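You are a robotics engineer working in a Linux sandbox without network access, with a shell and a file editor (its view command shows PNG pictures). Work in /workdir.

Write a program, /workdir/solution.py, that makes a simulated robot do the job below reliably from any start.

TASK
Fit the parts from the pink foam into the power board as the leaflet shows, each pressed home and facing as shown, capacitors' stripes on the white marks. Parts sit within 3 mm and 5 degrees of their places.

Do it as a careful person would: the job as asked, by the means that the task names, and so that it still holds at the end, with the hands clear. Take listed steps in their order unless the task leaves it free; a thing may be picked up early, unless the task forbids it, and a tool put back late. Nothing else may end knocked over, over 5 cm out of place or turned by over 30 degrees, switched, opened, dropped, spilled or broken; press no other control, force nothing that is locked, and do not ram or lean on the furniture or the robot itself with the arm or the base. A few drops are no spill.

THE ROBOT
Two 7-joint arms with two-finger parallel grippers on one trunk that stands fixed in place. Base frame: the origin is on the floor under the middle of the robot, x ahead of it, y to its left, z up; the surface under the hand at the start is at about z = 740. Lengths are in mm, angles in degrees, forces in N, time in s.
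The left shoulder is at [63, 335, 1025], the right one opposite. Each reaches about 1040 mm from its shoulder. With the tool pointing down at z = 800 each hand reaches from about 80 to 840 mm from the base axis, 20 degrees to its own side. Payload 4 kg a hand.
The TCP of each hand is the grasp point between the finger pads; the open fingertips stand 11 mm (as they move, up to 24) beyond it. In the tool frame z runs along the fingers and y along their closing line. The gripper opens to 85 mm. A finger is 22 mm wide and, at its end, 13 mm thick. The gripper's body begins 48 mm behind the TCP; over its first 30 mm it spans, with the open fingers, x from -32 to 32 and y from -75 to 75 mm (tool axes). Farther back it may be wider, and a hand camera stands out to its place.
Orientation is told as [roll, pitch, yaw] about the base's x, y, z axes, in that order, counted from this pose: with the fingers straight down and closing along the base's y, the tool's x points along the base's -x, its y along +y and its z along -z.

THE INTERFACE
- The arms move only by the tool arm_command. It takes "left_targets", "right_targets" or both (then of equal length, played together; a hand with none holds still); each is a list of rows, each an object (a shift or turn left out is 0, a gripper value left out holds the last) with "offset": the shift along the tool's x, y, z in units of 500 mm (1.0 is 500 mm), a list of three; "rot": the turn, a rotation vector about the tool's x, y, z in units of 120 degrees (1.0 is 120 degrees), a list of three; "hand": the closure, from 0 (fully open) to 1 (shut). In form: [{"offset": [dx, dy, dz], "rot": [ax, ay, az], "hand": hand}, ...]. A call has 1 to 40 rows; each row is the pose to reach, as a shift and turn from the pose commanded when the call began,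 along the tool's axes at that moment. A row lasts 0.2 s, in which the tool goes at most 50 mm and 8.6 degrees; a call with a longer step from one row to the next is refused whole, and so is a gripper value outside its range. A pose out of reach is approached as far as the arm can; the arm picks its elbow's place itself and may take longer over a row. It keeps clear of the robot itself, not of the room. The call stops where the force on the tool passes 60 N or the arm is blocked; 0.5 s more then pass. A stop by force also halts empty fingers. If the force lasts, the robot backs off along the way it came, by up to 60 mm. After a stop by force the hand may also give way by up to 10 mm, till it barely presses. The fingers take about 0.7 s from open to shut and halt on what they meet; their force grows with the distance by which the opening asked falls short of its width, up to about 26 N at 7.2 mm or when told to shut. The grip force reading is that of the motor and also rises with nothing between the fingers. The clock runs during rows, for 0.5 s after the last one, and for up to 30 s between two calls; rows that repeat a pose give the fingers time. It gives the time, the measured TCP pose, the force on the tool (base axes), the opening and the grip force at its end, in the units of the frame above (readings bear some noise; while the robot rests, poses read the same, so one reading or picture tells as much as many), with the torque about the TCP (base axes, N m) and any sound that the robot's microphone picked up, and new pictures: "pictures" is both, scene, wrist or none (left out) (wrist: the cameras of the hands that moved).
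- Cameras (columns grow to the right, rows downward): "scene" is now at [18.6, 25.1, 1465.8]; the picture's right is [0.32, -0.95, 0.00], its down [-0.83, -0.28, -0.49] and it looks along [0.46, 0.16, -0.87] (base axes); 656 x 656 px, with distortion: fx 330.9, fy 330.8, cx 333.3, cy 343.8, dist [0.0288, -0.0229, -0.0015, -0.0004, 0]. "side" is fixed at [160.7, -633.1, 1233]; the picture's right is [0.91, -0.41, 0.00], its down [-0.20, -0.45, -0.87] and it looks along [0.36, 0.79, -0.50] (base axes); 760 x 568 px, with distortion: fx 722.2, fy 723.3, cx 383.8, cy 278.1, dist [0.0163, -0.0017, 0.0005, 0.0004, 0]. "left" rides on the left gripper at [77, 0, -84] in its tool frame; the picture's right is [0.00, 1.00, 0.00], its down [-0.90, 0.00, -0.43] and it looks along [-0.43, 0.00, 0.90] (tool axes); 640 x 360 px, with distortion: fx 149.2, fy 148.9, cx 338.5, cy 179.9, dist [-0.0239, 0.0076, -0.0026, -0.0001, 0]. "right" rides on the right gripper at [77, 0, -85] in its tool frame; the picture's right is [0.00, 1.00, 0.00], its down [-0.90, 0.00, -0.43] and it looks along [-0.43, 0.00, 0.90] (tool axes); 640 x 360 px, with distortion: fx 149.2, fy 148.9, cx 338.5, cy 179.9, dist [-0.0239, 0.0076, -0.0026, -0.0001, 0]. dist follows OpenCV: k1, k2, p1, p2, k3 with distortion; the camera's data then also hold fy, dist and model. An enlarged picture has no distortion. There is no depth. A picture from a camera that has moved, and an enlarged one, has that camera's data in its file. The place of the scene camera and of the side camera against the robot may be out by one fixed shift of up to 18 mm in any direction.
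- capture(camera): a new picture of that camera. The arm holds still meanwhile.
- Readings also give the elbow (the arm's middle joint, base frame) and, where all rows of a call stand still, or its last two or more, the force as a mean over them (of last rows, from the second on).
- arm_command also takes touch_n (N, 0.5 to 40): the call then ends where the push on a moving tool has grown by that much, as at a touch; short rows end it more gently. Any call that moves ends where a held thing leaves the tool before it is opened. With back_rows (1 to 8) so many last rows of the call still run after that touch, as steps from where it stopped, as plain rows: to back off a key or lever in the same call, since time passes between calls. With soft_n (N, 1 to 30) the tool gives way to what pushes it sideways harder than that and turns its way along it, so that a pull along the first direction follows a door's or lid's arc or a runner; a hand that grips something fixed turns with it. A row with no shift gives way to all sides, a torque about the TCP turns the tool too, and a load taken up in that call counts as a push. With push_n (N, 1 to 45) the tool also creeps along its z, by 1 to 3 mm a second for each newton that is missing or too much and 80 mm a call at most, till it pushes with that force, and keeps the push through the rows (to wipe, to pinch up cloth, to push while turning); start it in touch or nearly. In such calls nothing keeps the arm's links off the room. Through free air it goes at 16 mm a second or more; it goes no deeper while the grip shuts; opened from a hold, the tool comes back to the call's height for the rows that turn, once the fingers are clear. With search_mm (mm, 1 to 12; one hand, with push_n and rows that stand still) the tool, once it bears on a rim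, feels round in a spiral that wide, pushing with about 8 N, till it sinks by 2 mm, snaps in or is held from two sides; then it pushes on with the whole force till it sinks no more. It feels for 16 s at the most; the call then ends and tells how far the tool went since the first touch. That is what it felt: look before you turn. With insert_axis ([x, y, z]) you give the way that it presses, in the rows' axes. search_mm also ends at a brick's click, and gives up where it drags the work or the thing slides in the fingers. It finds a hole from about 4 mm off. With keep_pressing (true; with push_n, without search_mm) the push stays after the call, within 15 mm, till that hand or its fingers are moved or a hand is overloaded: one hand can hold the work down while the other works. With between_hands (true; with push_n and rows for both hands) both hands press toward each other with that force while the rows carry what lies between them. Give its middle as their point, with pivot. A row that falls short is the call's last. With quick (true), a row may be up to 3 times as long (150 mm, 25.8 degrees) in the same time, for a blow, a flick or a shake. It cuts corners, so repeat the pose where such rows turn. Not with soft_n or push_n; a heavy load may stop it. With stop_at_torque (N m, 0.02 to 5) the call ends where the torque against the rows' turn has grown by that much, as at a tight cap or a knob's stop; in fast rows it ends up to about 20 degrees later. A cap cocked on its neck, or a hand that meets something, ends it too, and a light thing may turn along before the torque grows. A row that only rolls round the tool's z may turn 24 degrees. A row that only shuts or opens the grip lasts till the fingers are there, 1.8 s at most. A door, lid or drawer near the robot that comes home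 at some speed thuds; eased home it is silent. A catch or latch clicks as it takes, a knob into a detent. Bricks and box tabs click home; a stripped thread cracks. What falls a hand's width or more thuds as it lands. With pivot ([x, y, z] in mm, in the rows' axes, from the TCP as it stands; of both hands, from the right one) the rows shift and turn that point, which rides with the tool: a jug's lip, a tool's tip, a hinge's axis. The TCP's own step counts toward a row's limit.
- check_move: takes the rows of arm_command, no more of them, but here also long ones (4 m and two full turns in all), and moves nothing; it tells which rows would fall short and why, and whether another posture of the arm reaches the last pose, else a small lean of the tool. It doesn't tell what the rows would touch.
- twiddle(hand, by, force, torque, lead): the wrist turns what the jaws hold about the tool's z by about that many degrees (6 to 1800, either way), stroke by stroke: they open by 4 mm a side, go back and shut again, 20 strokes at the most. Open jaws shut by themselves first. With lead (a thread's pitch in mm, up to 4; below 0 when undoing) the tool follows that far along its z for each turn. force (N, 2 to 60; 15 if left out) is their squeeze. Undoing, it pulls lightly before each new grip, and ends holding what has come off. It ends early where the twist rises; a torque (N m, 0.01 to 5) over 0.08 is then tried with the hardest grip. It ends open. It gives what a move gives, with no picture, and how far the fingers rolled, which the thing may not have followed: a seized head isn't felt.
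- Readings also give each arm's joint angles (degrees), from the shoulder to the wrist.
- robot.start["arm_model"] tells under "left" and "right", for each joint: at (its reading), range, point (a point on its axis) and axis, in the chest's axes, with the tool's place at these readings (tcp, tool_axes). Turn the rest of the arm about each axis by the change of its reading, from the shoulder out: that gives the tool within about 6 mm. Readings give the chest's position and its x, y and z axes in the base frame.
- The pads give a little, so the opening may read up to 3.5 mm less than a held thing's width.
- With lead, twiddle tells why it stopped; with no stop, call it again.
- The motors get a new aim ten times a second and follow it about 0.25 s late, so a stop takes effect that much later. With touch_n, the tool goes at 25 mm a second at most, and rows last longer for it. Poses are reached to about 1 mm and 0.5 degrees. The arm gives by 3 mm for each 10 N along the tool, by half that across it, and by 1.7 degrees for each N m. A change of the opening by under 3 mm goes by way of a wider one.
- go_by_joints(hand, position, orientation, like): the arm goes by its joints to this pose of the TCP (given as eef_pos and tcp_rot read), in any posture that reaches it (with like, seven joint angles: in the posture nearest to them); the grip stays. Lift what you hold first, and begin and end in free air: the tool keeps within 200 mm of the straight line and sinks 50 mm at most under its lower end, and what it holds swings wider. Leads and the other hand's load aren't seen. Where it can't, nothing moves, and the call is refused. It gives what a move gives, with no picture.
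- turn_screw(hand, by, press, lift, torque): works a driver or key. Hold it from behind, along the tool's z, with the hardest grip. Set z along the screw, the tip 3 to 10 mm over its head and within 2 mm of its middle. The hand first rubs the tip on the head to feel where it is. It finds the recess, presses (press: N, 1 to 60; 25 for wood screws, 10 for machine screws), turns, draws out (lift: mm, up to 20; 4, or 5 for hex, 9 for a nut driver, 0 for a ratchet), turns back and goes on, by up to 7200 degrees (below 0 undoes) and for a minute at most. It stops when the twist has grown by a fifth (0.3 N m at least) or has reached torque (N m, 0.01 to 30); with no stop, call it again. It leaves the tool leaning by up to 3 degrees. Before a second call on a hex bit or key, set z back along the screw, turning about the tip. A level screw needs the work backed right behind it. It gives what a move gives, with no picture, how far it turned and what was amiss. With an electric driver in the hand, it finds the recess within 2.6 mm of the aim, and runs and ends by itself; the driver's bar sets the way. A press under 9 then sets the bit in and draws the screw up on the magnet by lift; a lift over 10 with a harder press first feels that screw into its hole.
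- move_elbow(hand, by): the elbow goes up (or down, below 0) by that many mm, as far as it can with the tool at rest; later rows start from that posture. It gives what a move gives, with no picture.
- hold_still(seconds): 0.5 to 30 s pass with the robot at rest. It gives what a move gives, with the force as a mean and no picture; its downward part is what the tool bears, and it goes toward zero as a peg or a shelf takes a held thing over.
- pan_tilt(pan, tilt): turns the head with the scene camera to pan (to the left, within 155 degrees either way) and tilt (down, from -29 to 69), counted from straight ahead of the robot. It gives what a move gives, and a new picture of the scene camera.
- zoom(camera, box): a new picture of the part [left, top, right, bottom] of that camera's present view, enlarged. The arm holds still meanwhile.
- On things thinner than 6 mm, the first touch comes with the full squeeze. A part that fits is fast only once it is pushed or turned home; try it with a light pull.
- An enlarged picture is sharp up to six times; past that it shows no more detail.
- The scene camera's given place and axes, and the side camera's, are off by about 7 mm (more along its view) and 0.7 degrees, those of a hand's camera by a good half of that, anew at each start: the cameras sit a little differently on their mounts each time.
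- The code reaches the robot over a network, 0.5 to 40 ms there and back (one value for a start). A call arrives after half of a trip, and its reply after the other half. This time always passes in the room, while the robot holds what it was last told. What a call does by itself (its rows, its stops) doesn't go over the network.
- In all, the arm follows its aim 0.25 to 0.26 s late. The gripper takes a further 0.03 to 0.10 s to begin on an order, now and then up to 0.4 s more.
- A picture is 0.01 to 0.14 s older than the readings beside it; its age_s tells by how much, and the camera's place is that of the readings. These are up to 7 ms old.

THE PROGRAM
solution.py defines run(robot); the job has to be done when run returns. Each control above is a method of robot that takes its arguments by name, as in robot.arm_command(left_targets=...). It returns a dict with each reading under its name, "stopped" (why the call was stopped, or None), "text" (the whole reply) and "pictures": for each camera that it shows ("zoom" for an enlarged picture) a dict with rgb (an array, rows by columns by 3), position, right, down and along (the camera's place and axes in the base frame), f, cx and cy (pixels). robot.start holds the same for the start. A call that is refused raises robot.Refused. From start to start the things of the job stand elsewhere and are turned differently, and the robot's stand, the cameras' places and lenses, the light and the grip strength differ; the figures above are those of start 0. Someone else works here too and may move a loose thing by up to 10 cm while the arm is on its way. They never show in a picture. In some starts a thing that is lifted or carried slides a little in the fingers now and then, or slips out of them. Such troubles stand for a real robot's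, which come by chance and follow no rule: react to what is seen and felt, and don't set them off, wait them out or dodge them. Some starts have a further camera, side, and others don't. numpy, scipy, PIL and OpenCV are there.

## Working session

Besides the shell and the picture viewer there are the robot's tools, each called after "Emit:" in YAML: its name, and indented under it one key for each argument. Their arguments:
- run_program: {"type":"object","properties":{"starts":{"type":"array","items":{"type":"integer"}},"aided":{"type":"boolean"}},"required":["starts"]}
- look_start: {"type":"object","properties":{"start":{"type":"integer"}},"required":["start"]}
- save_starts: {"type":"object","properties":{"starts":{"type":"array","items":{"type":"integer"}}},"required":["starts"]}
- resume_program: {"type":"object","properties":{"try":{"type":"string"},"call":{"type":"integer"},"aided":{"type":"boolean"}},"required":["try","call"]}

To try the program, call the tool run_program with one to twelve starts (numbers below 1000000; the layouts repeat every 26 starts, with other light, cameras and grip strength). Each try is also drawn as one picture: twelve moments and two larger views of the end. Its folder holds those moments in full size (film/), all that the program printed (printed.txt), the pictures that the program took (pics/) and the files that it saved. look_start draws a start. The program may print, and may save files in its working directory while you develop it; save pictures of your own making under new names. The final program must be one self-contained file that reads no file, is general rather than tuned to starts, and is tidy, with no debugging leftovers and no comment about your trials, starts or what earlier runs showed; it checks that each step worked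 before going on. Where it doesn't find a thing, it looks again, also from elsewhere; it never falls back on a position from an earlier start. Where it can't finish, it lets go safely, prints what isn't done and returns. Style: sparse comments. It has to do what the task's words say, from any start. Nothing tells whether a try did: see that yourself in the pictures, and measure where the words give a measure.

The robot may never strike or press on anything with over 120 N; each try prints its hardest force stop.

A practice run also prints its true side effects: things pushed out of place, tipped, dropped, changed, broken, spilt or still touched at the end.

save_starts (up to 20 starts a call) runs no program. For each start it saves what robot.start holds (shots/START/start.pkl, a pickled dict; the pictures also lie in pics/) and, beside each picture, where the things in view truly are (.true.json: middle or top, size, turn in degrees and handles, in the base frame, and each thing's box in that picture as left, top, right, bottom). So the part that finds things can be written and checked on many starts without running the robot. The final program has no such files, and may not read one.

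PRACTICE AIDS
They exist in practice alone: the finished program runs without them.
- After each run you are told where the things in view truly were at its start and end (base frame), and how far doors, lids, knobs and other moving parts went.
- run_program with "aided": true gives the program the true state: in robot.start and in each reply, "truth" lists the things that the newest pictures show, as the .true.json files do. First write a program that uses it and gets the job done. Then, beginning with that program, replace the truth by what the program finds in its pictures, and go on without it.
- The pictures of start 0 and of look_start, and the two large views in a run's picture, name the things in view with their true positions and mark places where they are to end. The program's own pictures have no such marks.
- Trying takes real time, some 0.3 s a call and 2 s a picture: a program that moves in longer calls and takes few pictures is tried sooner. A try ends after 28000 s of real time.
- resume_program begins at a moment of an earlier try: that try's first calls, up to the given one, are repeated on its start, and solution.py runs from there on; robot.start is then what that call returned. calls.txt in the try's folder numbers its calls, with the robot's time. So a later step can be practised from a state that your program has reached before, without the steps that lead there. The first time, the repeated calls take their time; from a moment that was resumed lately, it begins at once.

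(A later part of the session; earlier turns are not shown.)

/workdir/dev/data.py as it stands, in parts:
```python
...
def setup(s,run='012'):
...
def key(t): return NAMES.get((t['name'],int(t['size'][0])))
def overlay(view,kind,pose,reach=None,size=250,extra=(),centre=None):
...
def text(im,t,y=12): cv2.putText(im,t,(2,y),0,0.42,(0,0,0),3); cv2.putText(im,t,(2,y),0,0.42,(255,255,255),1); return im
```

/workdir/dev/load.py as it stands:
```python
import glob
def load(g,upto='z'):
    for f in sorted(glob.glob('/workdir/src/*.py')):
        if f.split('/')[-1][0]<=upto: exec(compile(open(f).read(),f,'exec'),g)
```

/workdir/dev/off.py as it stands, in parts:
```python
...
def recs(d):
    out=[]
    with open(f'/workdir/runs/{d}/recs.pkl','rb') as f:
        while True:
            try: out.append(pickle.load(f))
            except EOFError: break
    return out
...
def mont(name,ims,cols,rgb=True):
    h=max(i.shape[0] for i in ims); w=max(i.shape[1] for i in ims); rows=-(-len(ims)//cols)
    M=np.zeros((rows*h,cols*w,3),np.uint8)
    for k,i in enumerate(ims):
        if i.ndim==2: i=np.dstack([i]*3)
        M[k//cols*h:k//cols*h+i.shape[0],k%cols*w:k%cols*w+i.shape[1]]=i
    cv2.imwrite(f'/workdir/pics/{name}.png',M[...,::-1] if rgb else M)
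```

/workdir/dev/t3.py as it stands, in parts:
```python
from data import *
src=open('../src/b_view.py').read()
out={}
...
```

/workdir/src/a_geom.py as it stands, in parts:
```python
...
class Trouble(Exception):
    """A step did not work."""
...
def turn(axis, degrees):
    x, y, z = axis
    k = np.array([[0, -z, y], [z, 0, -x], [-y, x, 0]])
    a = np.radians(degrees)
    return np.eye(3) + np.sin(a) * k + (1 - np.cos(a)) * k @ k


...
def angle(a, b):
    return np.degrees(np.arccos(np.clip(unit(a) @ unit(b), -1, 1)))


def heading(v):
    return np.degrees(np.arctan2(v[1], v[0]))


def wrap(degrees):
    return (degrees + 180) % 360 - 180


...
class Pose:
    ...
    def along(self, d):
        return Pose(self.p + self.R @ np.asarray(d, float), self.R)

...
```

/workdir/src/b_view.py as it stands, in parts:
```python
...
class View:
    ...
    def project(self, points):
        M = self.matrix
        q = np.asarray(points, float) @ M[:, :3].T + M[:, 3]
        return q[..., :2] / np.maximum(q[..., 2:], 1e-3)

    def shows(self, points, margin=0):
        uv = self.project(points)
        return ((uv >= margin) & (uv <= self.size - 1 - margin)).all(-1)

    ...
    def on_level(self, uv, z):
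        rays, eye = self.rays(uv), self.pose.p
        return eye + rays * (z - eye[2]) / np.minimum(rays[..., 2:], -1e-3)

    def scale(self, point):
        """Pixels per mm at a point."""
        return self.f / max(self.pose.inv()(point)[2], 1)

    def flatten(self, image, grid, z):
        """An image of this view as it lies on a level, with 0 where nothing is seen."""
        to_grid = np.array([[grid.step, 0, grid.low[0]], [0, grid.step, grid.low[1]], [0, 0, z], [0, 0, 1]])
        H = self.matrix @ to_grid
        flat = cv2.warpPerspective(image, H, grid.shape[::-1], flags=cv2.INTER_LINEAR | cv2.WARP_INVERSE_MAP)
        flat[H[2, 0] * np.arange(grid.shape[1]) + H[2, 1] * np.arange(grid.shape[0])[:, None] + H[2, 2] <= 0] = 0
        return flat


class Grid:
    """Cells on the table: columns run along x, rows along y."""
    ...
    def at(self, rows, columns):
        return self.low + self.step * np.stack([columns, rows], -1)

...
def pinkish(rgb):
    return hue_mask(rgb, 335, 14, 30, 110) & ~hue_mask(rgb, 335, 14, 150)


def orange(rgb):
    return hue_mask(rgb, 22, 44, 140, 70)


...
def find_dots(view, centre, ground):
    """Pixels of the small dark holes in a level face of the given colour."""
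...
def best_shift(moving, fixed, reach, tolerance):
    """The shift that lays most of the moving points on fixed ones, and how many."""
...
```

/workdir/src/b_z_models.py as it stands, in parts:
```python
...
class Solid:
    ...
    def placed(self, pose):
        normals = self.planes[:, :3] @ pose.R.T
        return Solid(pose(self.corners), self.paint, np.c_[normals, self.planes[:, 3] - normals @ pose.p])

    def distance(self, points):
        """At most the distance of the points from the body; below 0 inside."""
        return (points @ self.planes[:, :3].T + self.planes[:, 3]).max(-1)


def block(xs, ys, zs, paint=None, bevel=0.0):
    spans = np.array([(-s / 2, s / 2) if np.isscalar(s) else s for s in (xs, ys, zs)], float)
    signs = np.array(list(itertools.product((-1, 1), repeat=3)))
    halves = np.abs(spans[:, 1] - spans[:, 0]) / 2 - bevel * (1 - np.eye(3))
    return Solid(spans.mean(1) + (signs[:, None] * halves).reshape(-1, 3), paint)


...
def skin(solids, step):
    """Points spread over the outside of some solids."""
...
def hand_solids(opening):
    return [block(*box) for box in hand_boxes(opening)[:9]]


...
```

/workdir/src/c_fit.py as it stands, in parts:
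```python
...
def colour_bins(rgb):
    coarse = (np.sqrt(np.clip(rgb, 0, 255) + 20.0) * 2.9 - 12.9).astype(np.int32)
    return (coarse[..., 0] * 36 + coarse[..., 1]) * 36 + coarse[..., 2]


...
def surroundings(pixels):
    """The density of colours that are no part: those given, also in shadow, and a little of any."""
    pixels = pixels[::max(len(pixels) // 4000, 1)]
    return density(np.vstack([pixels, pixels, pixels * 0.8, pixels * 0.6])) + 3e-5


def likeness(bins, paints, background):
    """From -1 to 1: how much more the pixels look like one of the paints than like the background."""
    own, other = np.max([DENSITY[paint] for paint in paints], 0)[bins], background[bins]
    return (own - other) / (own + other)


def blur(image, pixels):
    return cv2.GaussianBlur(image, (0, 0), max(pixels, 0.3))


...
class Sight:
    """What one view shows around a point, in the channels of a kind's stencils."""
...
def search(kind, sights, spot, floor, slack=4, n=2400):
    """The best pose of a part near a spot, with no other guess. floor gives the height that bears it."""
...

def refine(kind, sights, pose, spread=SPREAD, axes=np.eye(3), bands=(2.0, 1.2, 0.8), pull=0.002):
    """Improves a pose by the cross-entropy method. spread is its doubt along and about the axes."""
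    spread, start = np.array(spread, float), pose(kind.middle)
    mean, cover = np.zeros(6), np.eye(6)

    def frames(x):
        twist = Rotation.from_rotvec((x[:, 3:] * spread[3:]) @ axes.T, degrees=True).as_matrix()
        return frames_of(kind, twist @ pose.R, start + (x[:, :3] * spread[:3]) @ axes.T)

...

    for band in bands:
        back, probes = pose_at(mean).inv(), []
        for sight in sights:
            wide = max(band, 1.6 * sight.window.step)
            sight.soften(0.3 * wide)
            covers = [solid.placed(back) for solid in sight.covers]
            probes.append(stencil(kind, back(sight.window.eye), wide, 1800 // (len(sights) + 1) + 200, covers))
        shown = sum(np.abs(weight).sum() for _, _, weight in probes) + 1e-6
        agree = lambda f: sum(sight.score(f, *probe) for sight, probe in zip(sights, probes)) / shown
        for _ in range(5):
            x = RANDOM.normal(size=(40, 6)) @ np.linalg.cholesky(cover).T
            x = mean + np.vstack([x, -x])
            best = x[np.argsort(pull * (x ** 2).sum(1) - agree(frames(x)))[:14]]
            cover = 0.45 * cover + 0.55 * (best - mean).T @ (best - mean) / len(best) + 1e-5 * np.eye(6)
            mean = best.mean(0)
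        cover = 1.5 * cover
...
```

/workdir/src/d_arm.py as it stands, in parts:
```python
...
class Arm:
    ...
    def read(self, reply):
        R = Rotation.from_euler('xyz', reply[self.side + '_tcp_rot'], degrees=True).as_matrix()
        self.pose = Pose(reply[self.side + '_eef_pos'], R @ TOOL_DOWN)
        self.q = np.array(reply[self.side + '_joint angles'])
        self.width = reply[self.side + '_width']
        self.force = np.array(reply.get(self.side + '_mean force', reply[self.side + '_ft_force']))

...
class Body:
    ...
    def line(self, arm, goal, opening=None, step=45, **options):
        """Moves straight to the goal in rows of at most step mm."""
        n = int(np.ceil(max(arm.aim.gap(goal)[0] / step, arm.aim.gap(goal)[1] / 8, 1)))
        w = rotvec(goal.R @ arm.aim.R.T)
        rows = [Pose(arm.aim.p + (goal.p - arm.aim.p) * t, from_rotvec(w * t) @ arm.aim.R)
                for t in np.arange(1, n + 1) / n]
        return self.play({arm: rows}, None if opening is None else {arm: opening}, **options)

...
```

View /workdir/pics/a.png

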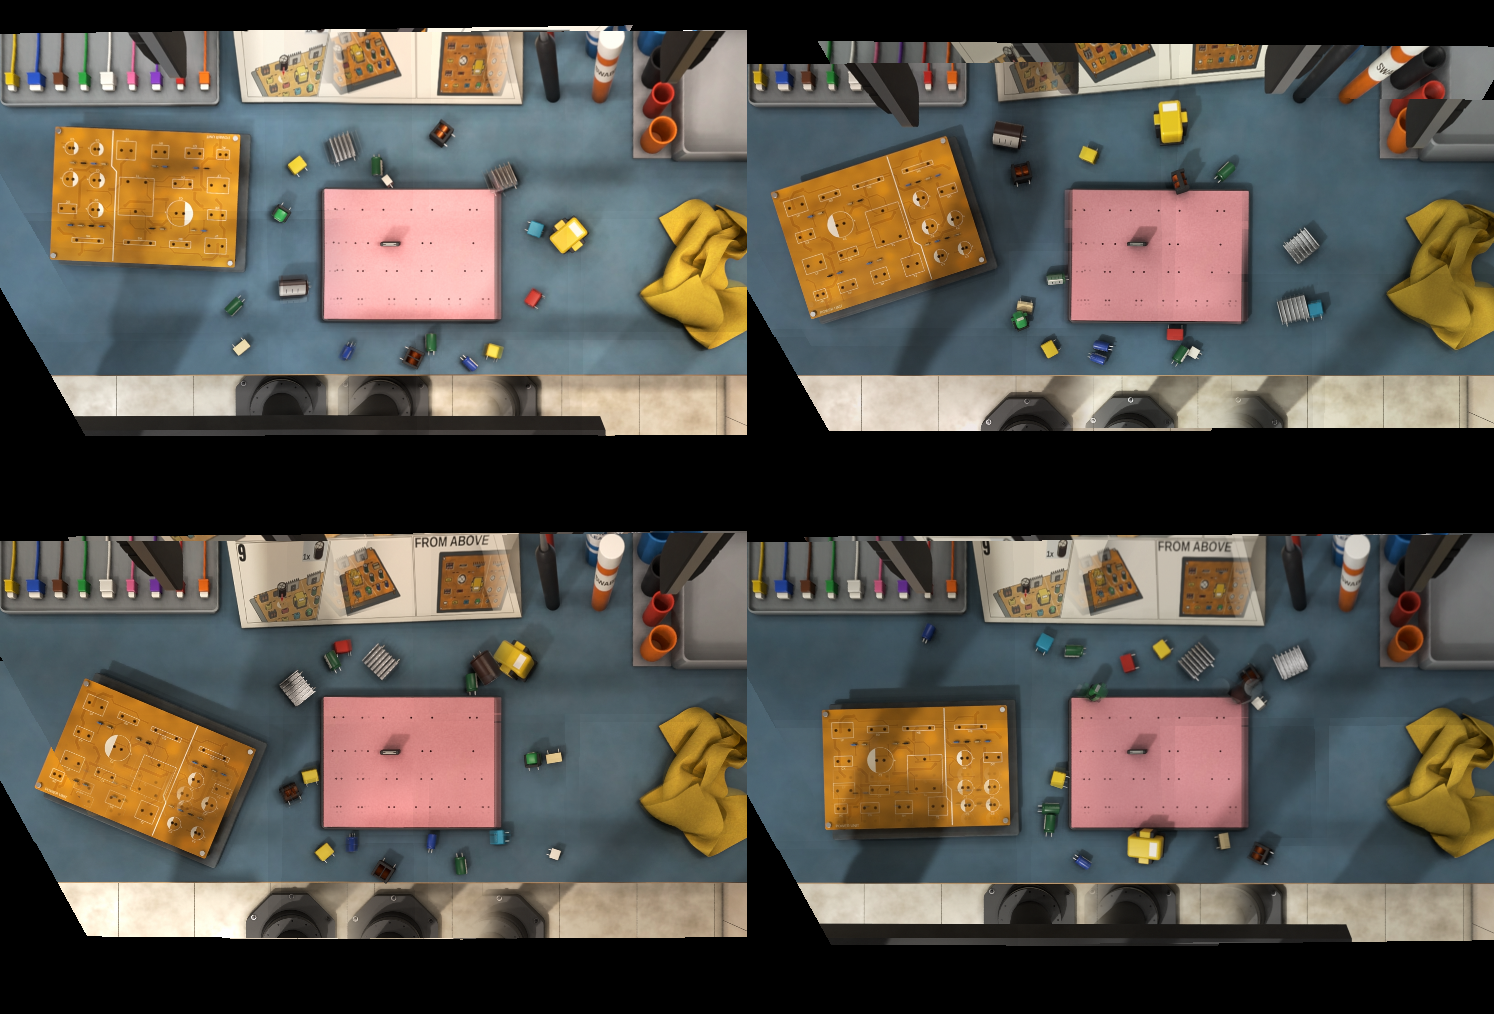

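```bash
cd /workdir; python3 - <<'E'
s=open('src/b_view.py').read()
s=s.replace('''    def flatten(self, image, grid, z):''','''    def silhouette(self, solids, margin=0):
        """The pixels that the solids take up."""
        mask = np.zeros(self.rgb.shape[:2], np.uint8)
        for solid in solids:
            ahead = solid.corners[self.pose.inv()(solid.corners)[:, 2] > 10]
            if len(ahead) > 2:
                cv2.fillConvexPoly(mask, cv2.convexHull(self.project(ahead).astype(np.int32)), 1)
        return cv2.dilate(mask, np.ones((2 * margin + 1,) * 2)) > 0

    def flatten(self, image, grid, z):''')
open('src/b_view.py','w').write(s)
E
cat > src/c_world.py <<'E'


# ---------------------------------------------------------------- the bench

FOAM_RISE, BOARD_RISE, PLATE_RISE, TALLEST = 13, 30, 8, 150
BOARD_SIZE, PLATE_SIZE = (250, 180), (274, 204)
LEAFLET_LEAN = 30
SLOTS = [(KINDS[key], np.array([x, y, 0.0])) for step in STEPS for key, x, y in step]


class Part:
    def __init__(self, kind, pose):
        self.kind, self.pose, self.failed = kind, pose, []

    @property
    def middle(self):
        return self.pose(self.kind.middle)

    @property
    def hull(self):
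        return self.kind.hull.placed(self.pose)

    def overlaps(self, other):
        shares = [np.mean(a.hull.distance(b.pose(b.kind.skin[::7])) < -1) for a, b in ((self, other), (other, self))]
        return max(shares) > 0.12


def find_face(views, ground, z, centre=(500, 0), least=12000):
    """Pose and size of the largest level face of a colour, or None."""
    grid = Grid(centre, 650, 2)
    votes, seen = (sum(view.flatten(mask(view.rgb).astype(np.float32), grid, z) * share for view, share in views)
                   for mask in (ground, lambda rgb: rgb[..., 0] >= 0))
    mask = cv2.morphologyEx((votes > 0.5 * seen + 1e-3).astype(np.uint8), cv2.MORPH_CLOSE, np.ones((3, 3)))
    outlines = cv2.findContours(cv2.morphologyEx(mask, cv2.MORPH_OPEN, np.ones((5, 5))), cv2.RETR_EXTERNAL,
                                cv2.CHAIN_APPROX_SIMPLE)[0]
    outline = max(outlines, key=cv2.contourArea, default=None)
    if outline is None or cv2.contourArea(outline) * grid.step ** 2 < least:
        return None
    (column, row), size, yaw = cv2.minAreaRect(outline)
    return Pose((*grid.at(row, column), z), turn(Z, yaw)), (np.array(size) + 1) * grid.step


def register(moving, fixed):
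    """The level pose that lays one set of points best on another."""
    a, b = (points[:, 0] + 1j * points[:, 1] for points in (moving, fixed))
    spin = np.vdot(a - a.mean(), b - b.mean())
    R = turn(Z, np.degrees(np.angle(spin)))
    return Pose(fixed.mean(0) - R @ moving.mean(0), R)


class Bench:
    """Where everything is."""

    def __init__(self, foam, foam_size, board):
        self.foam, self.foam_size, self.board = foam, foam_size, board
        self.grid = Grid(foam.p + 60 * Y, (450, 660), 2)
        self.tall = np.zeros(self.grid.shape, np.float32)
        self.bare = np.zeros(self.grid.shape, bool)
        self.loose, self.fitted = [], {}

    @property
    def table(self):
        return self.foam.p[2] - FOAM_RISE

    @property
    def fixtures(self):
        """The foam, the board and its plate."""
        return [block(*self.foam_size + 6, (-FOAM_RISE, 0), 'ground').placed(self.foam),
                block(*BOARD_SIZE, (-3, 0), 'ground').placed(self.board),
                block(*PLATE_SIZE, (-BOARD_RISE, PLATE_RISE - BOARD_RISE), 'ground').placed(self.board)]

    @property
    def parts(self):
        return self.loose + list(self.fitted.values())

    def slot(self, index):
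        return self.board.along(SLOTS[index][1])

    def holes(self, indices):
        return np.vstack([SLOTS[k][1] + np.pad(SLOTS[k][0].pins, ((0, 0), (0, 1))) for k in indices])

    def floor(self):
        """The height of the table, the foam and the board, for each cell."""
        heights = np.full(self.grid.shape, self.table, np.float32)
        for solid in self.fixtures[::-1]:
            corners = ((solid.corners[:, :2] - self.grid.low) / self.grid.step * 16).astype(np.int32)
            cv2.fillConvexPoly(heights, cv2.convexHull(corners), solid.corners[:, 2].max(), shift=4)
        return heights

    def relief(self, without=None):
        """The height of everything but one part, for each cell."""
        heights = np.maximum(self.floor(), self.table + self.tall)
        for part in self.parts:
            if part is not without:
                points = part.pose(part.kind.skin)
                np.maximum.at(heights, self.grid.cells(points), points[:, 2])
        return heights

    def place_board(self, views):
        """Finds the board by the holes that are still empty."""
        empty = self.holes([k for k in range(len(SLOTS)) if k not in self.fitted])
        dots = np.vstack([view.on_level(find_dots(view, self.board.p, printed_board), self.board.p[2])
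                          for view in views])
        distinct = dots[np.unique(np.rint(dots / 3), axis=0, return_index=True)[1]]
        tries = [(yaw, *best_shift(Pose(self.board.p, turn(Z, yaw))(empty)[:, :2], distinct[:, :2], 30, 2.5))
                 for yaw in np.arange(0, 360, 1.5)]
        yaw, shift, _ = max(tries, key=lambda result: result[2])
        pose = Pose(self.board.p + [*shift, 0], turn(Z, yaw))
        for tolerance in (2.5, 1.5, 1):
            gaps, nearest = cKDTree(pose(empty)).query(dots)
            good = gaps < tolerance
            if len(set(nearest[good])) < 0.6 * len(empty):
                raise Trouble('the holes of the board were not recognised')
            pose = register(empty[nearest[good]], dots[good])
        self.board = pose

    def table_pixels(self, views):
        """For each view, the pixels that have the colour of the table around the foam."""
        angles = np.linspace(0, 2 * np.pi, 200)
        ring = self.foam(np.c_[np.cos(angles), np.sin(angles), 0 * angles] * [*0.5 * self.foam_size + 60, 0])
        ring[:, 2] = self.table
        samples = [view.rgb[tuple(view.project(ring[view.shows(ring)]).astype(int).T[::-1])] for view in views]
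        usual, masks = np.log(np.median(np.vstack(samples), 0) + 8), []
        for view in views:
            off = np.log(blur(view.rgb, 1) + np.float32(8)) - usual
            plain = (np.abs(off - off[..., 1:2]).max(-1) < 0.13) & (off[..., 1] > -0.9)
            masks.append(plain & ~view.silhouette(view.covers, 12))
        return masks

    def map_obstacles(self, views, tables):
        """Bounds the height of unknown things: the way to any bit of table that is seen is free."""
        known = self.fixtures + [part.hull for part in self.parts]
        masks = [cv2.erode((table | view.silhouette(known, 5)).astype(np.uint8), np.ones((7, 7)))
                 for view, table in zip(views, tables)]
        lowest = np.full(self.grid.shape, TALLEST, np.float32)
        for rise in range(TALLEST - 10, -1, -10):
            for view, mask in zip(views, masks):
                lowest[view.flatten(mask, self.grid, self.table + rise) > 0] = rise
        self.bare = cv2.morphologyEx((lowest == 0).astype(np.uint8), cv2.MORPH_OPEN, np.ones((5, 5))) > 0
        columns = np.indices(self.grid.shape)[1]
        lowest[columns < np.percentile(self.bare.argmax(1)[self.bare.any(1)], 30) + 6] = 0
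        self.tall = np.where(cv2.medianBlur(lowest, 5) > 30, lowest, 0)
        self.map_leaflet(views)

    def map_leaflet(self, views):
        """The leaflet leans back from the longest white line on the table behind the foam."""
        white = sum(view.flatten((view.rgb.min(-1) > np.maximum(0.72 * view.rgb.max(-1), 110)).astype(np.uint8),
                                 self.grid, self.table) for view in views) > 0
        cells = self.grid.points() - self.foam.p
        white &= (cells[..., 0] > 0) & (cv2.dilate(self.tall, np.ones((9, 9))) > 0)
        edge = cells[np.arange(len(white)), white.argmax(1)][white.any(1)]
        lines = []
        for yaw in np.arange(-30, 30, 0.5):
            depths = edge @ turn(Z, yaw)[:, 0]
            near = np.abs(depths - depths[:, None]) < 3
            lines += [(row.sum(), yaw, row) for row in near[np.argsort(near.sum(1))[-1:]]]
        count, yaw, on_line = max(lines, key=lambda line: line[0], default=(0, 0, 0))
        if count * self.grid.step > 150:
            foot, cells = edge[on_line] @ turn(Z, yaw), cells @ turn(Z, yaw)
            depth, span = cells[..., 0] - np.median(foot[:, 0]) + 3, np.percentile(foot[:, 1], [3, 97])
            ramp = np.clip(depth / np.tan(np.radians(LEAFLET_LEAN)), 0, 2 * TALLEST)
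            beside = np.maximum(span[0] - cells[..., 1], cells[..., 1] - span[1])
            self.tall = np.where((beside < 15) & (depth > -12), ramp, self.tall)

    def peaks(self, views, tables):
        """For each kind, the places where the views agree on a blot of its colour and size."""
        grid, found = Grid(self.foam.p + 60 * Y, (330, 520), 3), {kind: [] for kind in KINDS.values()}
        pixels = np.vstack([view.rgb[table | view.silhouette(self.fixtures[1:2]) & orange(view.rgb) |
                                     view.silhouette(self.fixtures[:1]) & pinkish(view.rgb)][::50]
                            for view, table in zip(views, tables)])
        background = surroundings(pixels)
        known = [part.hull for part in self.fitted.values()]
        clear = [(~view.silhouette(view.covers + known, 6)).astype(np.float32) for view in views]
        bins = [colour_bins(view.rgb) for view in views]
        levels = self.table + np.array([7, 16, 26, 38])
        floor = self.floor()[self.grid.cells(grid.points())]
        seen = [sum(view.flatten(mask, grid, z) for view, mask in zip(views, clear)) + 0.1 for z in levels]
        for paint in {kind.paints[0] for kind in found}:
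            table = likeness(np.arange(len(background)), [paint], background).clip(0, 1).astype(np.float32)
            masks = [table[b] * mask for b, mask in zip(bins, clear)]
            shares = [sum(view.flatten(mask, grid, z) for view, mask in zip(views, masks)) / n
                      for z, n in zip(levels, seen)]
            for kind in (kind for kind in found if kind.paints[0] == paint):
                wide = 0.3 * kind.radius / grid.step
                blots = np.array([(blur(share, wide) - blur(share, 3 * wide)) * (z > floor - 2)
                                  for share, z in zip(shares, levels)])
                best = blots.max(0)
                crest = (best == cv2.dilate(best, np.ones((2 * int(wide + 1) + 1,) * 2))) & (best > 0.06)
                found[kind] = sorted(((best[r, c], (*grid.at(r, c), levels[blots[:, r, c].argmax()]))
                                      for r, c in zip(*np.nonzero(crest))), reverse=True)
        return found

    def sights(self, kind, views, spot, slack=6, without=None, most=4):
        views = [view for view in views if view.shows(spot, 0.5 * kind.radius * view.scale(spot))]
        views.sort(key=lambda view: -view.scale(spot))
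        near = [part.hull for part in self.parts if part is not without and np.linalg.norm(part.middle - spot) < 70]
        return [Sight(view, kind, spot, slack, near + self.fixtures[:2]) for view in views[:most]]

    def find_parts(self, views, tables):
        """Finds all parts that are not fitted yet."""
        wanted = [kind for k, (kind, _) in enumerate(SLOTS) if k not in self.fitted]
        floor, self.loose, tries = self.floor(), [], []
        for kind, peaks in self.peaks(views, tables).items():
            for strength, spot in peaks[:wanted.count(kind) + 7 if kind in wanted else 0]:
                sights = self.sights(kind, views, np.array(spot), 10)
                if sights:
                    pose, _ = search(kind, sights, np.array(spot), lambda points: floor[self.grid.cells(points)])
                    pose, score = refine(kind, sights, pose, bands=(2.0, 1.4))
                    tries.append((score, Part(kind, pose), strength))
        self.tries = tries
        for score, part, _ in sorted(tries, key=lambda result: -result[0]):
            if score > 0.05 and part.kind in wanted and not any(part.overlaps(other) for other in self.parts):
                wanted.remove(part.kind)
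                part.score = score
                self.loose.append(part)
E
cat > dev/data2.py <<'E'
from data import *
def rpose(r,s): return Pose(r[s+'_eef_pos'],Rotation.from_euler('xyz',r[s+'_tcp_rot'],degrees=True).as_matrix()@TOOL_DOWN)
def cviews(d,tag,L):
    R=recs(d); last=None; st={}
    for r in R:
        if r.get('left_eef_pos') is not None: last=r
        st[r['n']]=last
    V=views(d,tag,L)
    for v in V:
        r=st[v.rec['n']]; v.covers=[s.placed(rpose(r,h)) for h in('left','right') for s in hand_solids(r[h+'_width'])]
    return V
def mosaic(V,g,z):
    acc=np.zeros(g.shape+(3,)); w=np.zeros(g.shape)
    for v in V:
        f=v.flatten(v.rgb.astype(np.float32),g,z); m=v.flatten((~v.silhouette(v.covers,5)).astype(np.float32),g,z)>.99
        ww=m*np.exp(-np.linalg.norm(g.points(740)-v.pose.p,axis=-1)/8); acc+=f*ww[...,None]; w+=ww
    return (acc/np.maximum(w,1e-99)[...,None]).astype(np.uint8)
def up(im): return np.rot90(im,1)[:,::-1].copy()
KEY={k:n for n,k in KINDS.items()}
def bench(s):
    d,T,L,F,O=setup(s); V=cviews(d,'survey',L); C=cviews(d,'calright',L); D=cviews(d,'calleft',L)
    foam,size=find_face([(v,1) for v in V],pinkish,F[2]); board,bs=find_face([(v,1) for v in V+D],orange,O[2])
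    b=Bench(foam,size,board); b.place_board(D); b.bs=bs
    return b,V,T
E
cat > dev/t10.py <<'E'
from data2 import *
for s in map(int,sys.argv[1:]):
    t0=time.time(); b,V,T=bench(s); t1=time.time()
    tb=[t for t in T if 'board' in t['name']][0]
    tables=b.table_pixels(V); b.find_parts(V,tables); t2=time.time(); b.map_obstacles(V,tables); t3=time.time()
    print(s,'foam',b.foam.p,'%.1f'%heading(b.foam.R[:,0]),b.foam_size,'board',b.board.p-tb['centre'],'%.1f'%wrap(heading(b.board.R[:,0])-tb['yaw']),b.bs,'t %.1f %.1f %.1f'%(t1-t0,t2-t1,t3-t2))
    out=[]
    for p in b.loose:
        c=p.pose(p.kind.middle-[0,0,3]); tt=[t for t in T if key(t)==KEY[p.kind]]
        e=min([np.linalg.norm(c-t['centre']) for t in tt],default=-1)
        out.append('%s %.2f%s'%(KEY[p.kind],p.score,' e%.0f'%e if e>2.5 else ''))
    print('  ',len(b.loose),', '.join(out))
    rej=sorted([(sc,KEY[p.kind]) for sc,p,st in b.tries if not any(p.overlaps(o) for o in b.loose)],reverse=True)[:5]
    print('   rejected',' '.join('%s %.2f'%(k,sc) for sc,k in rej))
    g=Grid(b.foam.p+[0,60,0],(300,480),1.0); im=mosaic(V,g,748)
    for p in b.loose:
        cv2.polylines(im,[cv2.convexHull(((p.hull.corners[:,:2]-g.low)/g.step).astype(np.int32))],True,(255,0,255),1)
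    im=up(im)
    for p in b.loose:
        c=(p.middle[:2]-g.low)/g.step; cv2.putText(im,KEY[p.kind],(int(g.shape[0]-c[1])+12,int(g.shape[1]-c[0])-8),0,.45,(255,255,255),1)
    h=up(np.clip((b.relief()-b.table)*1.5,0,255).astype(np.uint8))
    mont(f's{s}',[im,h],2)
    pickle.dump(dict(foam=(b.foam.p,b.foam.R),size=b.foam_size,board=(b.board.p,b.board.R),tall=b.tall,bare=b.bare,parts=[(KEY[p.kind],p.pose.p,p.pose.R) for p in b.loose]),open(f'/tmp/bench{s}.pkl','wb'))
E
export OMP_NUM_THREADS=1; (python3 dev/t10.py 1 20 > /tmp/o1 2>&1 &  python3 dev/t10.py 9 16 >/tmp/o2 2>&1; wait); cat /tmp/o1 /tmp/o2
```

```text
1 foam [ 425.   -170.    752.84] 90.0 [266. 196.] board [ 0.45 -0.52 14.97] 0.5 [252.73 182.62] t 3.6 30.7 2.2
   19 CX 0.62 e367, DC 0.52, C1 0.39, HS 0.38, LF 0.36, AC 0.35 e8, HS 0.35, C3 0.33, C4 0.32, T1 0.30, T2 0.30, C2 0.30, C2 0.28 e394, CX 0.27, C3 0.26 e598, C2 0.25, LF 0.18 e317, RY 0.17, BD 0.16 e503
   rejected CX 0.62 C1 0.39 C3 0.33 C4 0.32 C2 0.30
20 foam [ 423.   -170.    753.19] 0.0 [196. 266.] board [-0.23  0.37 15.01] -0.5 [182.81 252.17] t 2.8 19.4 2.3
   18 DC 0.53 e592, CX 0.40 e127, AC 0.36 e567, T2 0.35, C3 0.34, C4 0.32, CX 0.32, C1 0.32, C3 0.32 e208, C2 0.31 e353, RY 0.31, HS 0.30, BD 0.27 e424, C2 0.24, HS 0.24, LF 0.16 e484, LF 0.16 e561, C2 0.07 e10
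   rejected CX 0.40 DC 0.39 C3 0.34 C4 0.32 CX 0.32
9 foam [ 622.   -170.    753.23] 90.0 [266. 194.] board [ 0.16  0.18 14.71] -0.1 [183.04 252.47] t 3.6 29.9 2.1
   18 HS 0.44, DC 0.42, RY 0.38, T2 0.35, C2 0.34, LF 0.33, C2 0.33, C2 0.33 e429, HS 0.32, AC 0.31, C3 0.31, T1 0.30, BD 0.30 e261, C3 0.30 e614, CX 0.27, CX 0.27 e7, C4 0.24 e6, LF 0.21 e228
   rejected RY 0.38 C2 0.34 C2 0.33 C2 0.33 C3 0.31
16 foam [ 573.   -119.    753.16] 90.0 [264. 196.] board [-0.21  0.6  14.92] 0.4 [252.46 182.62] t 2.7 26.6 2.3
   19 AC 0.55, DC 0.42, T2 0.40, HS 0.35, CX 0.34, C4 0.34, C1 0.32, C3 0.32 e7, T1 0.30, C2 0.30 e378, CX 0.29, C3 0.28 e588, C2 0.26, BD 0.25 e423, C2 0.23, RY 0.23, LF 0.20 e566, LF 0.18 e134, HS 0.07
   rejected CX 0.34 C4 0.34 C1 0.32 C3 0.32 AC 0.31
```

View /workdir/pics/s20.png

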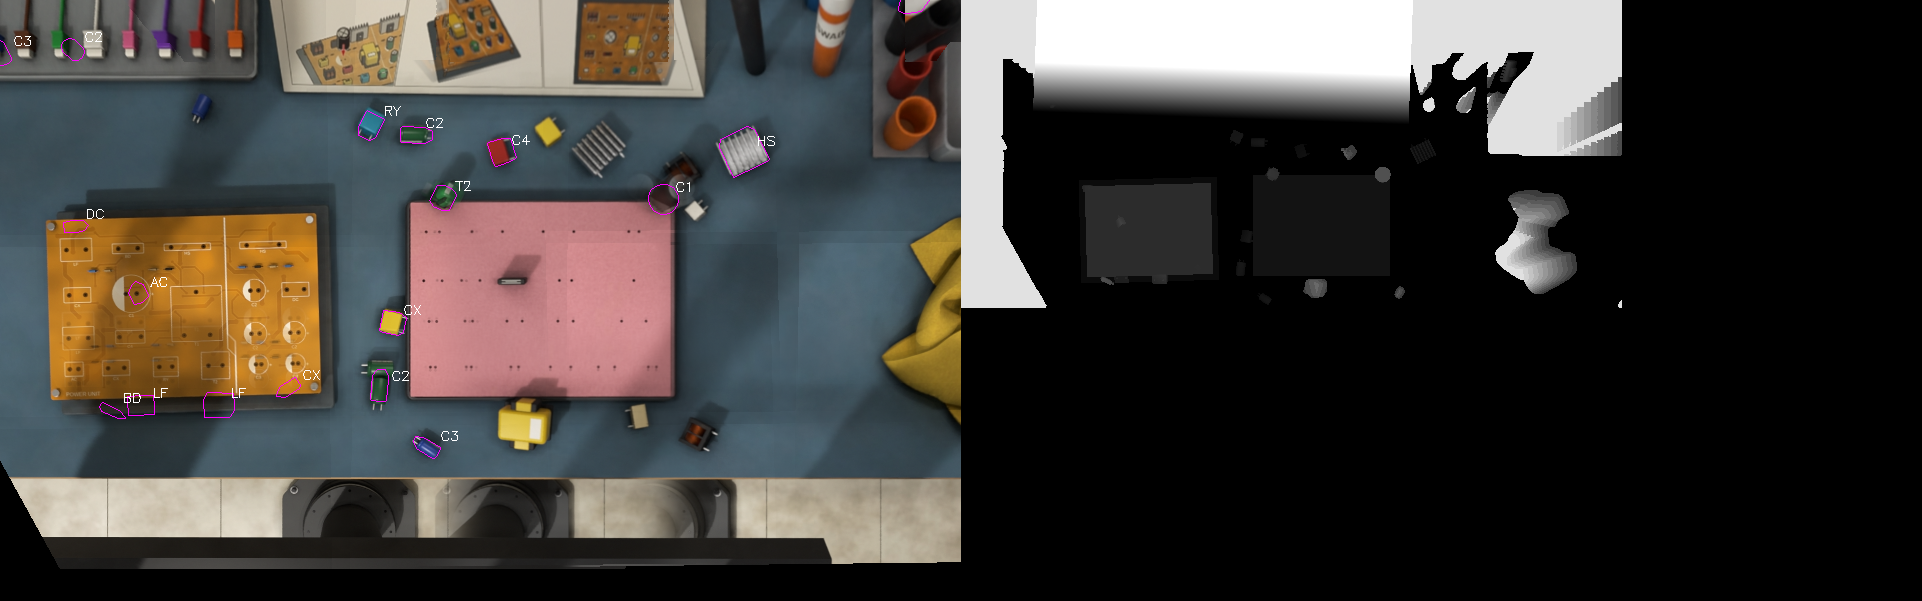

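```bash
cd /workdir; python3 - <<'E'
s=open('src/c_fit.py').read()
s=s.replace("shown = sum(np.abs(weight).sum() for _, _, weight in probes) + 1e-6","shown = max(sum(np.abs(weight).sum() for _, _, weight in probes), least_shown * len(sights))")
s=s.replace("bands=(2.0, 1.2, 0.8), pull=0.002):","bands=(2.0, 1.2, 0.8), pull=0.002, least_shown=0.75):")
open('src/c_fit.py','w').write(s)
s=open('src/c_world.py').read()
a=s.index("    def map_obstacles"); b=s.index("    def map_leaflet")
s=s[:a]+'''    def carve(self, views, tables, rises):
        """Bounds the height of unknown things: the way to any bit of table that is seen is free."""
        known = self.fixtures + [part.hull for part in self.parts]
        masks = [cv2.erode((table | view.silhouette(known, 5)).astype(np.uint8), np.ones((5, 5)))
                 for view, table in zip(views, tables)]
        lowest = np.full(self.grid.shape, TALLEST, np.float32)
        for rise in sorted(rises, reverse=True):
            for view, mask in zip(views, masks):
                lowest[view.flatten(mask, self.grid, self.table + rise) > 0] = rise
        return lowest

    def survey(self, views):
        """Finds the loose parts and whatever else stands about."""
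        tables, self.loose = self.table_pixels(views), []
        bare = cv2.morphologyEx((self.carve(views, tables, [0]) == 0).astype(np.uint8), cv2.MORPH_OPEN, disc(3))
        edge = np.percentile(bare.argmax(1)[bare.any(1)], 30)
        ahead = np.indices(self.grid.shape)[1] - edge
        self.bare = (bare > 0) & (ahead > 0)
        self.find_parts(views, tables, np.where(cv2.morphologyEx(bare, cv2.MORPH_CLOSE, disc(18)), 1, 0.3) * (ahead > -3))
        lowest = self.carve(views, tables, range(0, TALLEST, 10)) * (ahead > 6)
        self.tall = cv2.dilate(np.where(cv2.medianBlur(lowest, 5) > 30, lowest, 0), disc(2))
        self.map_leaflet(views)

'''+s[b:]
s=s.replace("def peaks(self, views, tables):","def peaks(self, views, tables, likely):")
s=s.replace("        floor = self.floor()[self.grid.cells(grid.points())]\n","        cells = self.grid.cells(grid.points())\n        floor, likely = self.floor()[cells], likely[cells]\n")
s=s.replace("best = blots.max(0)\n","best = blots.max(0) * likely\n").replace("(best > 0.06)","(best > 0.04)")
s=s.replace("def find_parts(self, views, tables):","def find_parts(self, views, tables, likely):").replace("self.peaks(views, tables).items()","self.peaks(views, tables, likely).items()")
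s=s.replace("floor, self.loose, tries = self.floor(), [], []","floor, tries = self.floor(), []").replace("wanted.count(kind) + 7","wanted.count(kind) + 5")
s=s.replace("tries.append((score, Part(kind, pose), strength))","tries.append((score * likely[self.grid.cells(spot)], Part(kind, pose), strength))")
s=s.replace("def find_face(","def disc(radius):\n    return cv2.getStructuringElement(cv2.MORPH_ELLIPSE, (2 * radius + 1,) * 2)\n\n\ndef find_face(")
s=s.replace("BOARD_SIZE, PLATE_SIZE = (250, 180)","BOARD_SIZE, PLATE_SIZE = (250, 180)")
open('src/c_world.py','w').write(s)
s=open('dev/t10.py').read()
s=s.replace("tables=b.table_pixels(V); b.find_parts(V,tables); t2=time.time(); b.map_obstacles(V,tables); t3=time.time()","b.survey(V); t2=t3=time.time()")
s=s.replace("out.append('%s %.2f%s'%(KEY[p.kind],p.score,","out.append('%s %.2f/%.2f%s'%(KEY[p.kind],p.score,[t[2] for t in b.tries if t[1] is p][0],")
s=s.replace("rej=sorted([(sc,KEY[p.kind]) for sc,p,st in b.tries if not any(p.overlaps(o) for o in b.loose)],reverse=True)[:5]","rej=sorted([(sc,KEY[p.kind],st) for sc,p,st in b.tries if p not in b.loose and not any(p.overlaps(o) for o in b.loose)],reverse=True)[:6]")
s=s.replace("'%s %.2f'%(k,sc) for sc,k in rej","'%s %.2f/%.2f'%(k,sc,st) for sc,k,st in rej")
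open('dev/t10.py','w').write(s)
E
export OMP_NUM_THREADS=1; (python3 dev/t10.py 1 20 > /tmp/o1 2>&1 &  python3 dev/t10.py 9 16 >/tmp/o2 2>&1; wait); cat /tmp/o1 /tmp/o2
```

```text
1 foam [ 425.   -170.    752.84] 90.0 [266. 196.] board [ 0.45 -0.52 14.97] 0.5 [252.73 182.62] t 2.5 31.8 0.0
   19 DC 0.48/0.56, C1 0.37/0.39, C4 0.35/0.49, AC 0.35/0.54 e8, LF 0.35/0.44, HS 0.34/0.47, HS 0.33/0.53, C3 0.32/0.33, T2 0.31/0.42, C2 0.31/0.28, T1 0.29/0.49, CX 0.28/0.51, BD 0.27/0.43 e432, C3 0.26/0.34, CX 0.21/0.34, C2 0.20/0.27, C2 0.17/0.29 e7, RY 0.15/0.34 e6, LF 0.13/0.49 e181
   rejected BD 0.24/0.39 HS 0.18/0.41 DC 0.15/0.37 AC 0.14/0.47 AC 0.12/0.47 C3 0.10/0.15
20 foam [ 423.   -170.    753.19] 0.0 [196. 266.] board [-0.23  0.37 15.01] -0.5 [182.81 252.17] t 2.8 21.2 0.0
   18 DC 0.40/0.56 e9, T2 0.34/0.49, AC 0.32/0.51, C3 0.32/0.34, RY 0.31/0.60, C4 0.31/0.58, BD 0.30/0.45 e421, HS 0.30/0.43, C3 0.27/0.42, CX 0.26/0.50 e6, C1 0.26/0.43, CX 0.24/0.50 e7, C2 0.20/0.28, LF 0.18/0.44 e600, LF 0.16/0.47 e131, HS 0.11/0.44, C2 0.10/0.38 e3, C2 0.08/0.15 e366
   rejected C3 0.27/0.45 DC 0.26/0.45 BD 0.22/0.45 DC 0.16/0.24 AC 0.14/0.50 DC 0.14/0.28
9 foam [ 622.   -170.    753.23] 90.0 [266. 194.] board [ 0.16  0.18 14.71] -0.1 [183.04 252.47] t 3.1 30.6 0.0
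   18 HS 0.44/0.45, T2 0.41/0.42, RY 0.40/0.59, DC 0.40/0.58, C2 0.37/0.18, C2 0.36/0.37, LF 0.35/0.48, AC 0.32/0.50 e544, C3 0.31/0.33, HS 0.29/0.49, C2 0.29/0.24, C4 0.28/0.37 e452, T1 0.28/0.56, C1 0.27/0.42, C3 0.25/0.39, CX 0.22/0.47 e5, LF 0.21/0.47 e228, CX 0.20/0.52 e9
   rejected AC 0.31/0.55 C4 0.26/0.51 AC 0.15/0.51 HS 0.15/0.47 DC 0.13/0.27 CX 0.12/0.35
16 foam [ 573.   -119.    753.16] 90.0 [264. 196.] board [-0.21  0.6  14.92] 0.4 [252.46 182.62] t 3.4 21.5 0.0
   18 AC 0.49/0.57 e4, DC 0.41/0.57 e5, T2 0.38/0.43, C3 0.38/0.50, C4 0.38/0.60 e3, CX 0.34/0.50, HS 0.32/0.44, C1 0.31/0.46, CX 0.30/0.42, C2 0.29/0.32, C3 0.27/0.41, C2 0.26/0.32, BD 0.25/0.39 e294, T1 0.24/0.53, RY 0.22/0.31, C2 0.21/0.31, LF 0.15/0.40 e130, LF 0.14/0.49 e476
   rejected AC 0.30/0.48 CX 0.19/0.36 AC 0.17/0.51 C4 0.16/0.21 BD 0.14/0.45 BD 0.11/0.39
```

```bash
cd /workdir; python3 -c "
import cv2,numpy as np
ims=[cv2.imread(f'pics/s{n}.png')[:560,:961] for n in (1,9,16,20)]
cv2.imwrite('pics/a.png',np.vstack([np.hstack(ims[:2]),np.hstack(ims[2:])]))"
```

```text
(no output)
```

View /workdir/pics/a.png

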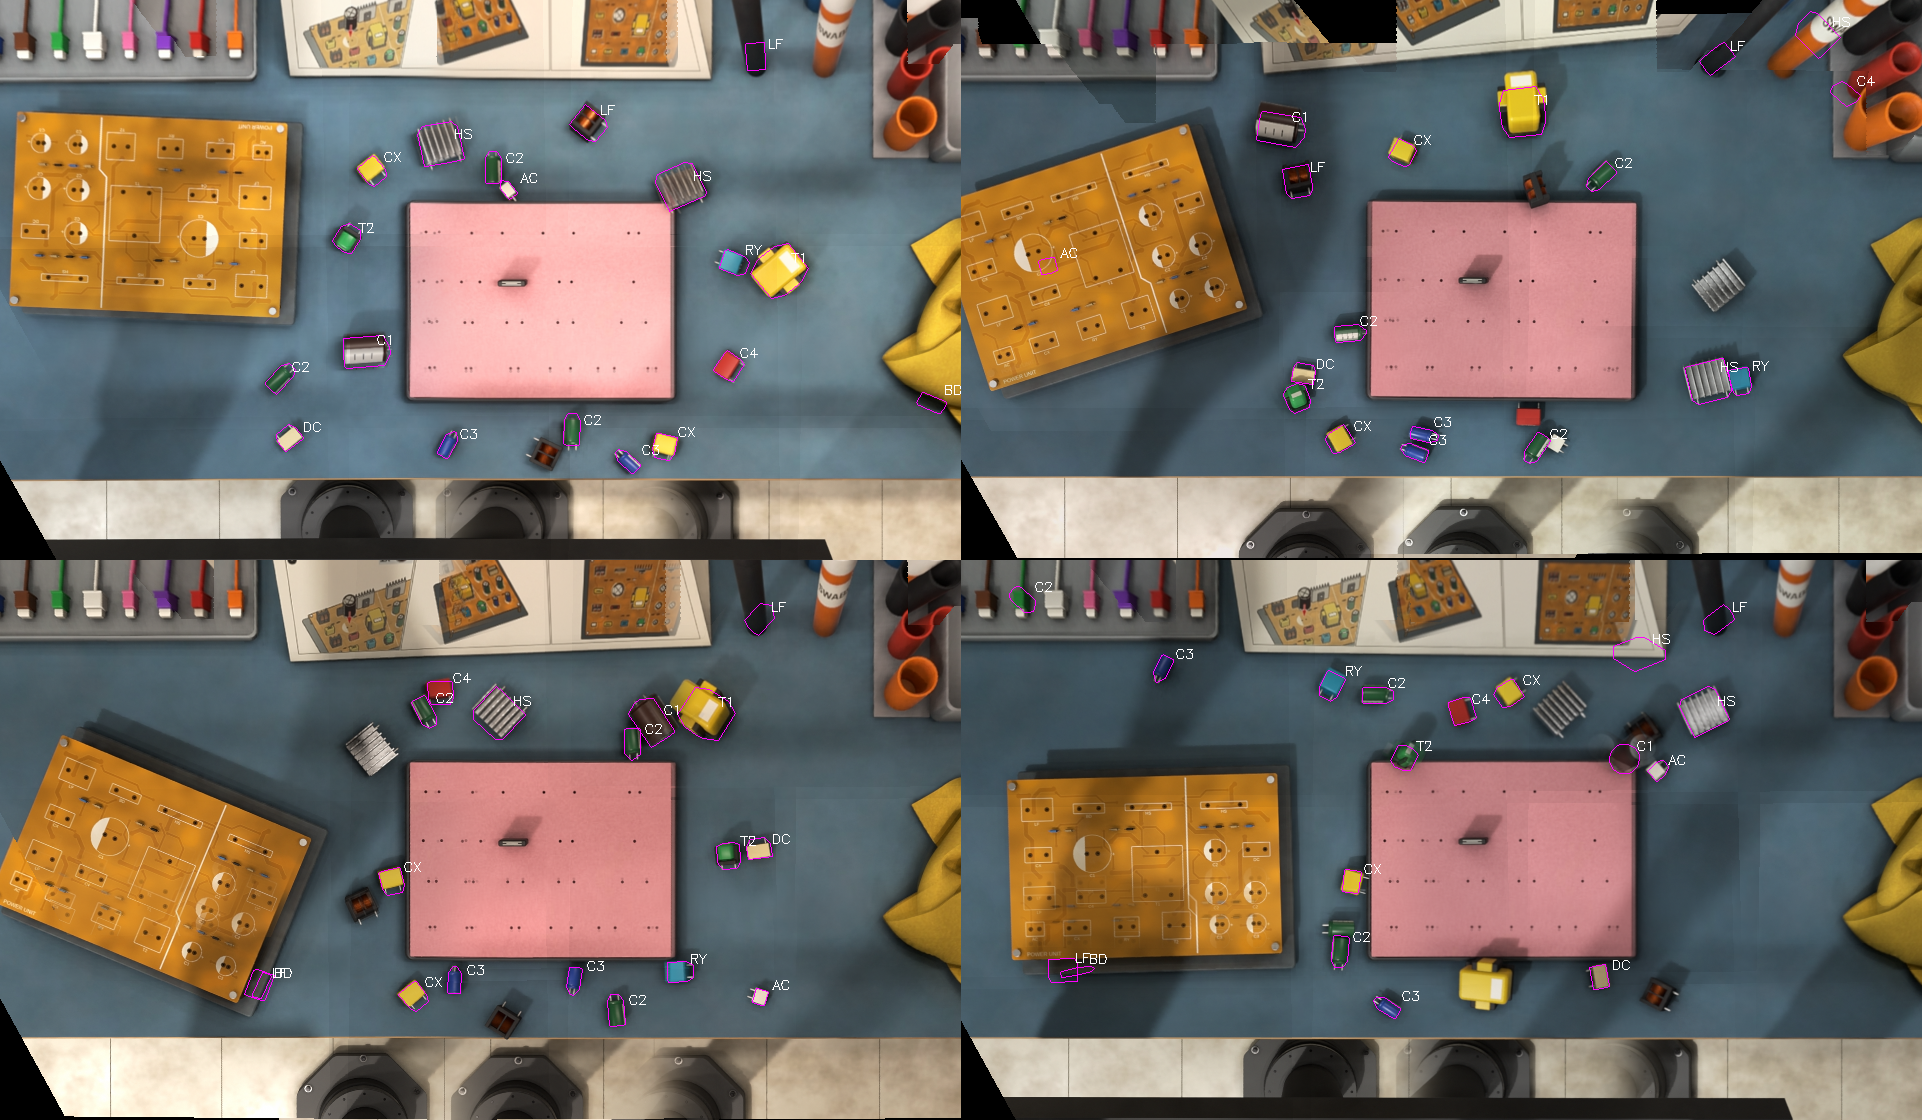

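```bash
cd /workdir; cat > dev/t11.py <<'E'
from data2 import *
ims=[]
for s,L_ in ((20,[('T1',(305,-150,760)),('HS',(575,-225,746)),('C2',(352,-5,748)),('BD',(444,-145,762)),('LF',(292,-325,749))]),(9,[('T1',(785,-187,760)),('HS',(635,-385,746)),('LF',(735,-205,760))]),(16,[('HS',(682,47,746)),('LF',(415,-82,749))])):
    b,V,T=bench(s); floor=b.floor()
    for n,p in L_:
        k=KINDS[n]; p=np.array(p,float); S=b.sights(k,V,p,10); o=[]
        for it in range(3):
            pose,r=search(k,S,p,lambda q:floor[b.grid.cells(q)]); pose,sc=refine(k,S,pose,bands=(2,1.4)); o.append((round(float(r),2),round(sc,2)))
        print(s,n,len(S),o,[round(x.view.scale(p),1) for x in S])
        ims+=[text(overlay(x.view,k,pose,size=150,reach=k.radius*1.4),n) for x in S[:3]]+[np.zeros((151,151,3),np.uint8)]*(3-len(S[:3]))
        ims+=[cv2.resize(((m+1)*127).astype(np.uint8),(151,151)) for m in S[0].maps[:3]]
mont('a',ims,12)
E
OMP_NUM_THREADS=1 python3 dev/t11.py
```

```text
Traceback (most recent call last):
  File "/workdir/dev/t11.py", line 8, in <module>
    pose,r=search(k,S,p,lambda q:floor[b.grid.cells(q)]); pose,sc=refine(k,S,pose,bands=(2,1.4)); o.append((round(float(r),2),round(sc,2)))
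           ~~~~~~^^^^^^^^^^^^^^^^^^^^^^^^^^^^^^^^^^^^^^^
  File "/workdir/src/c_fit.py", line 193, in search
    scores = rough_score(kind, sights, turns, middles)
  File "/workdir/src/c_fit.py", line 175, in rough_score
    return total / len(sights)
           ~~~~~~^~~~~~~~~~~~~
ZeroDivisionError: division by zero
```

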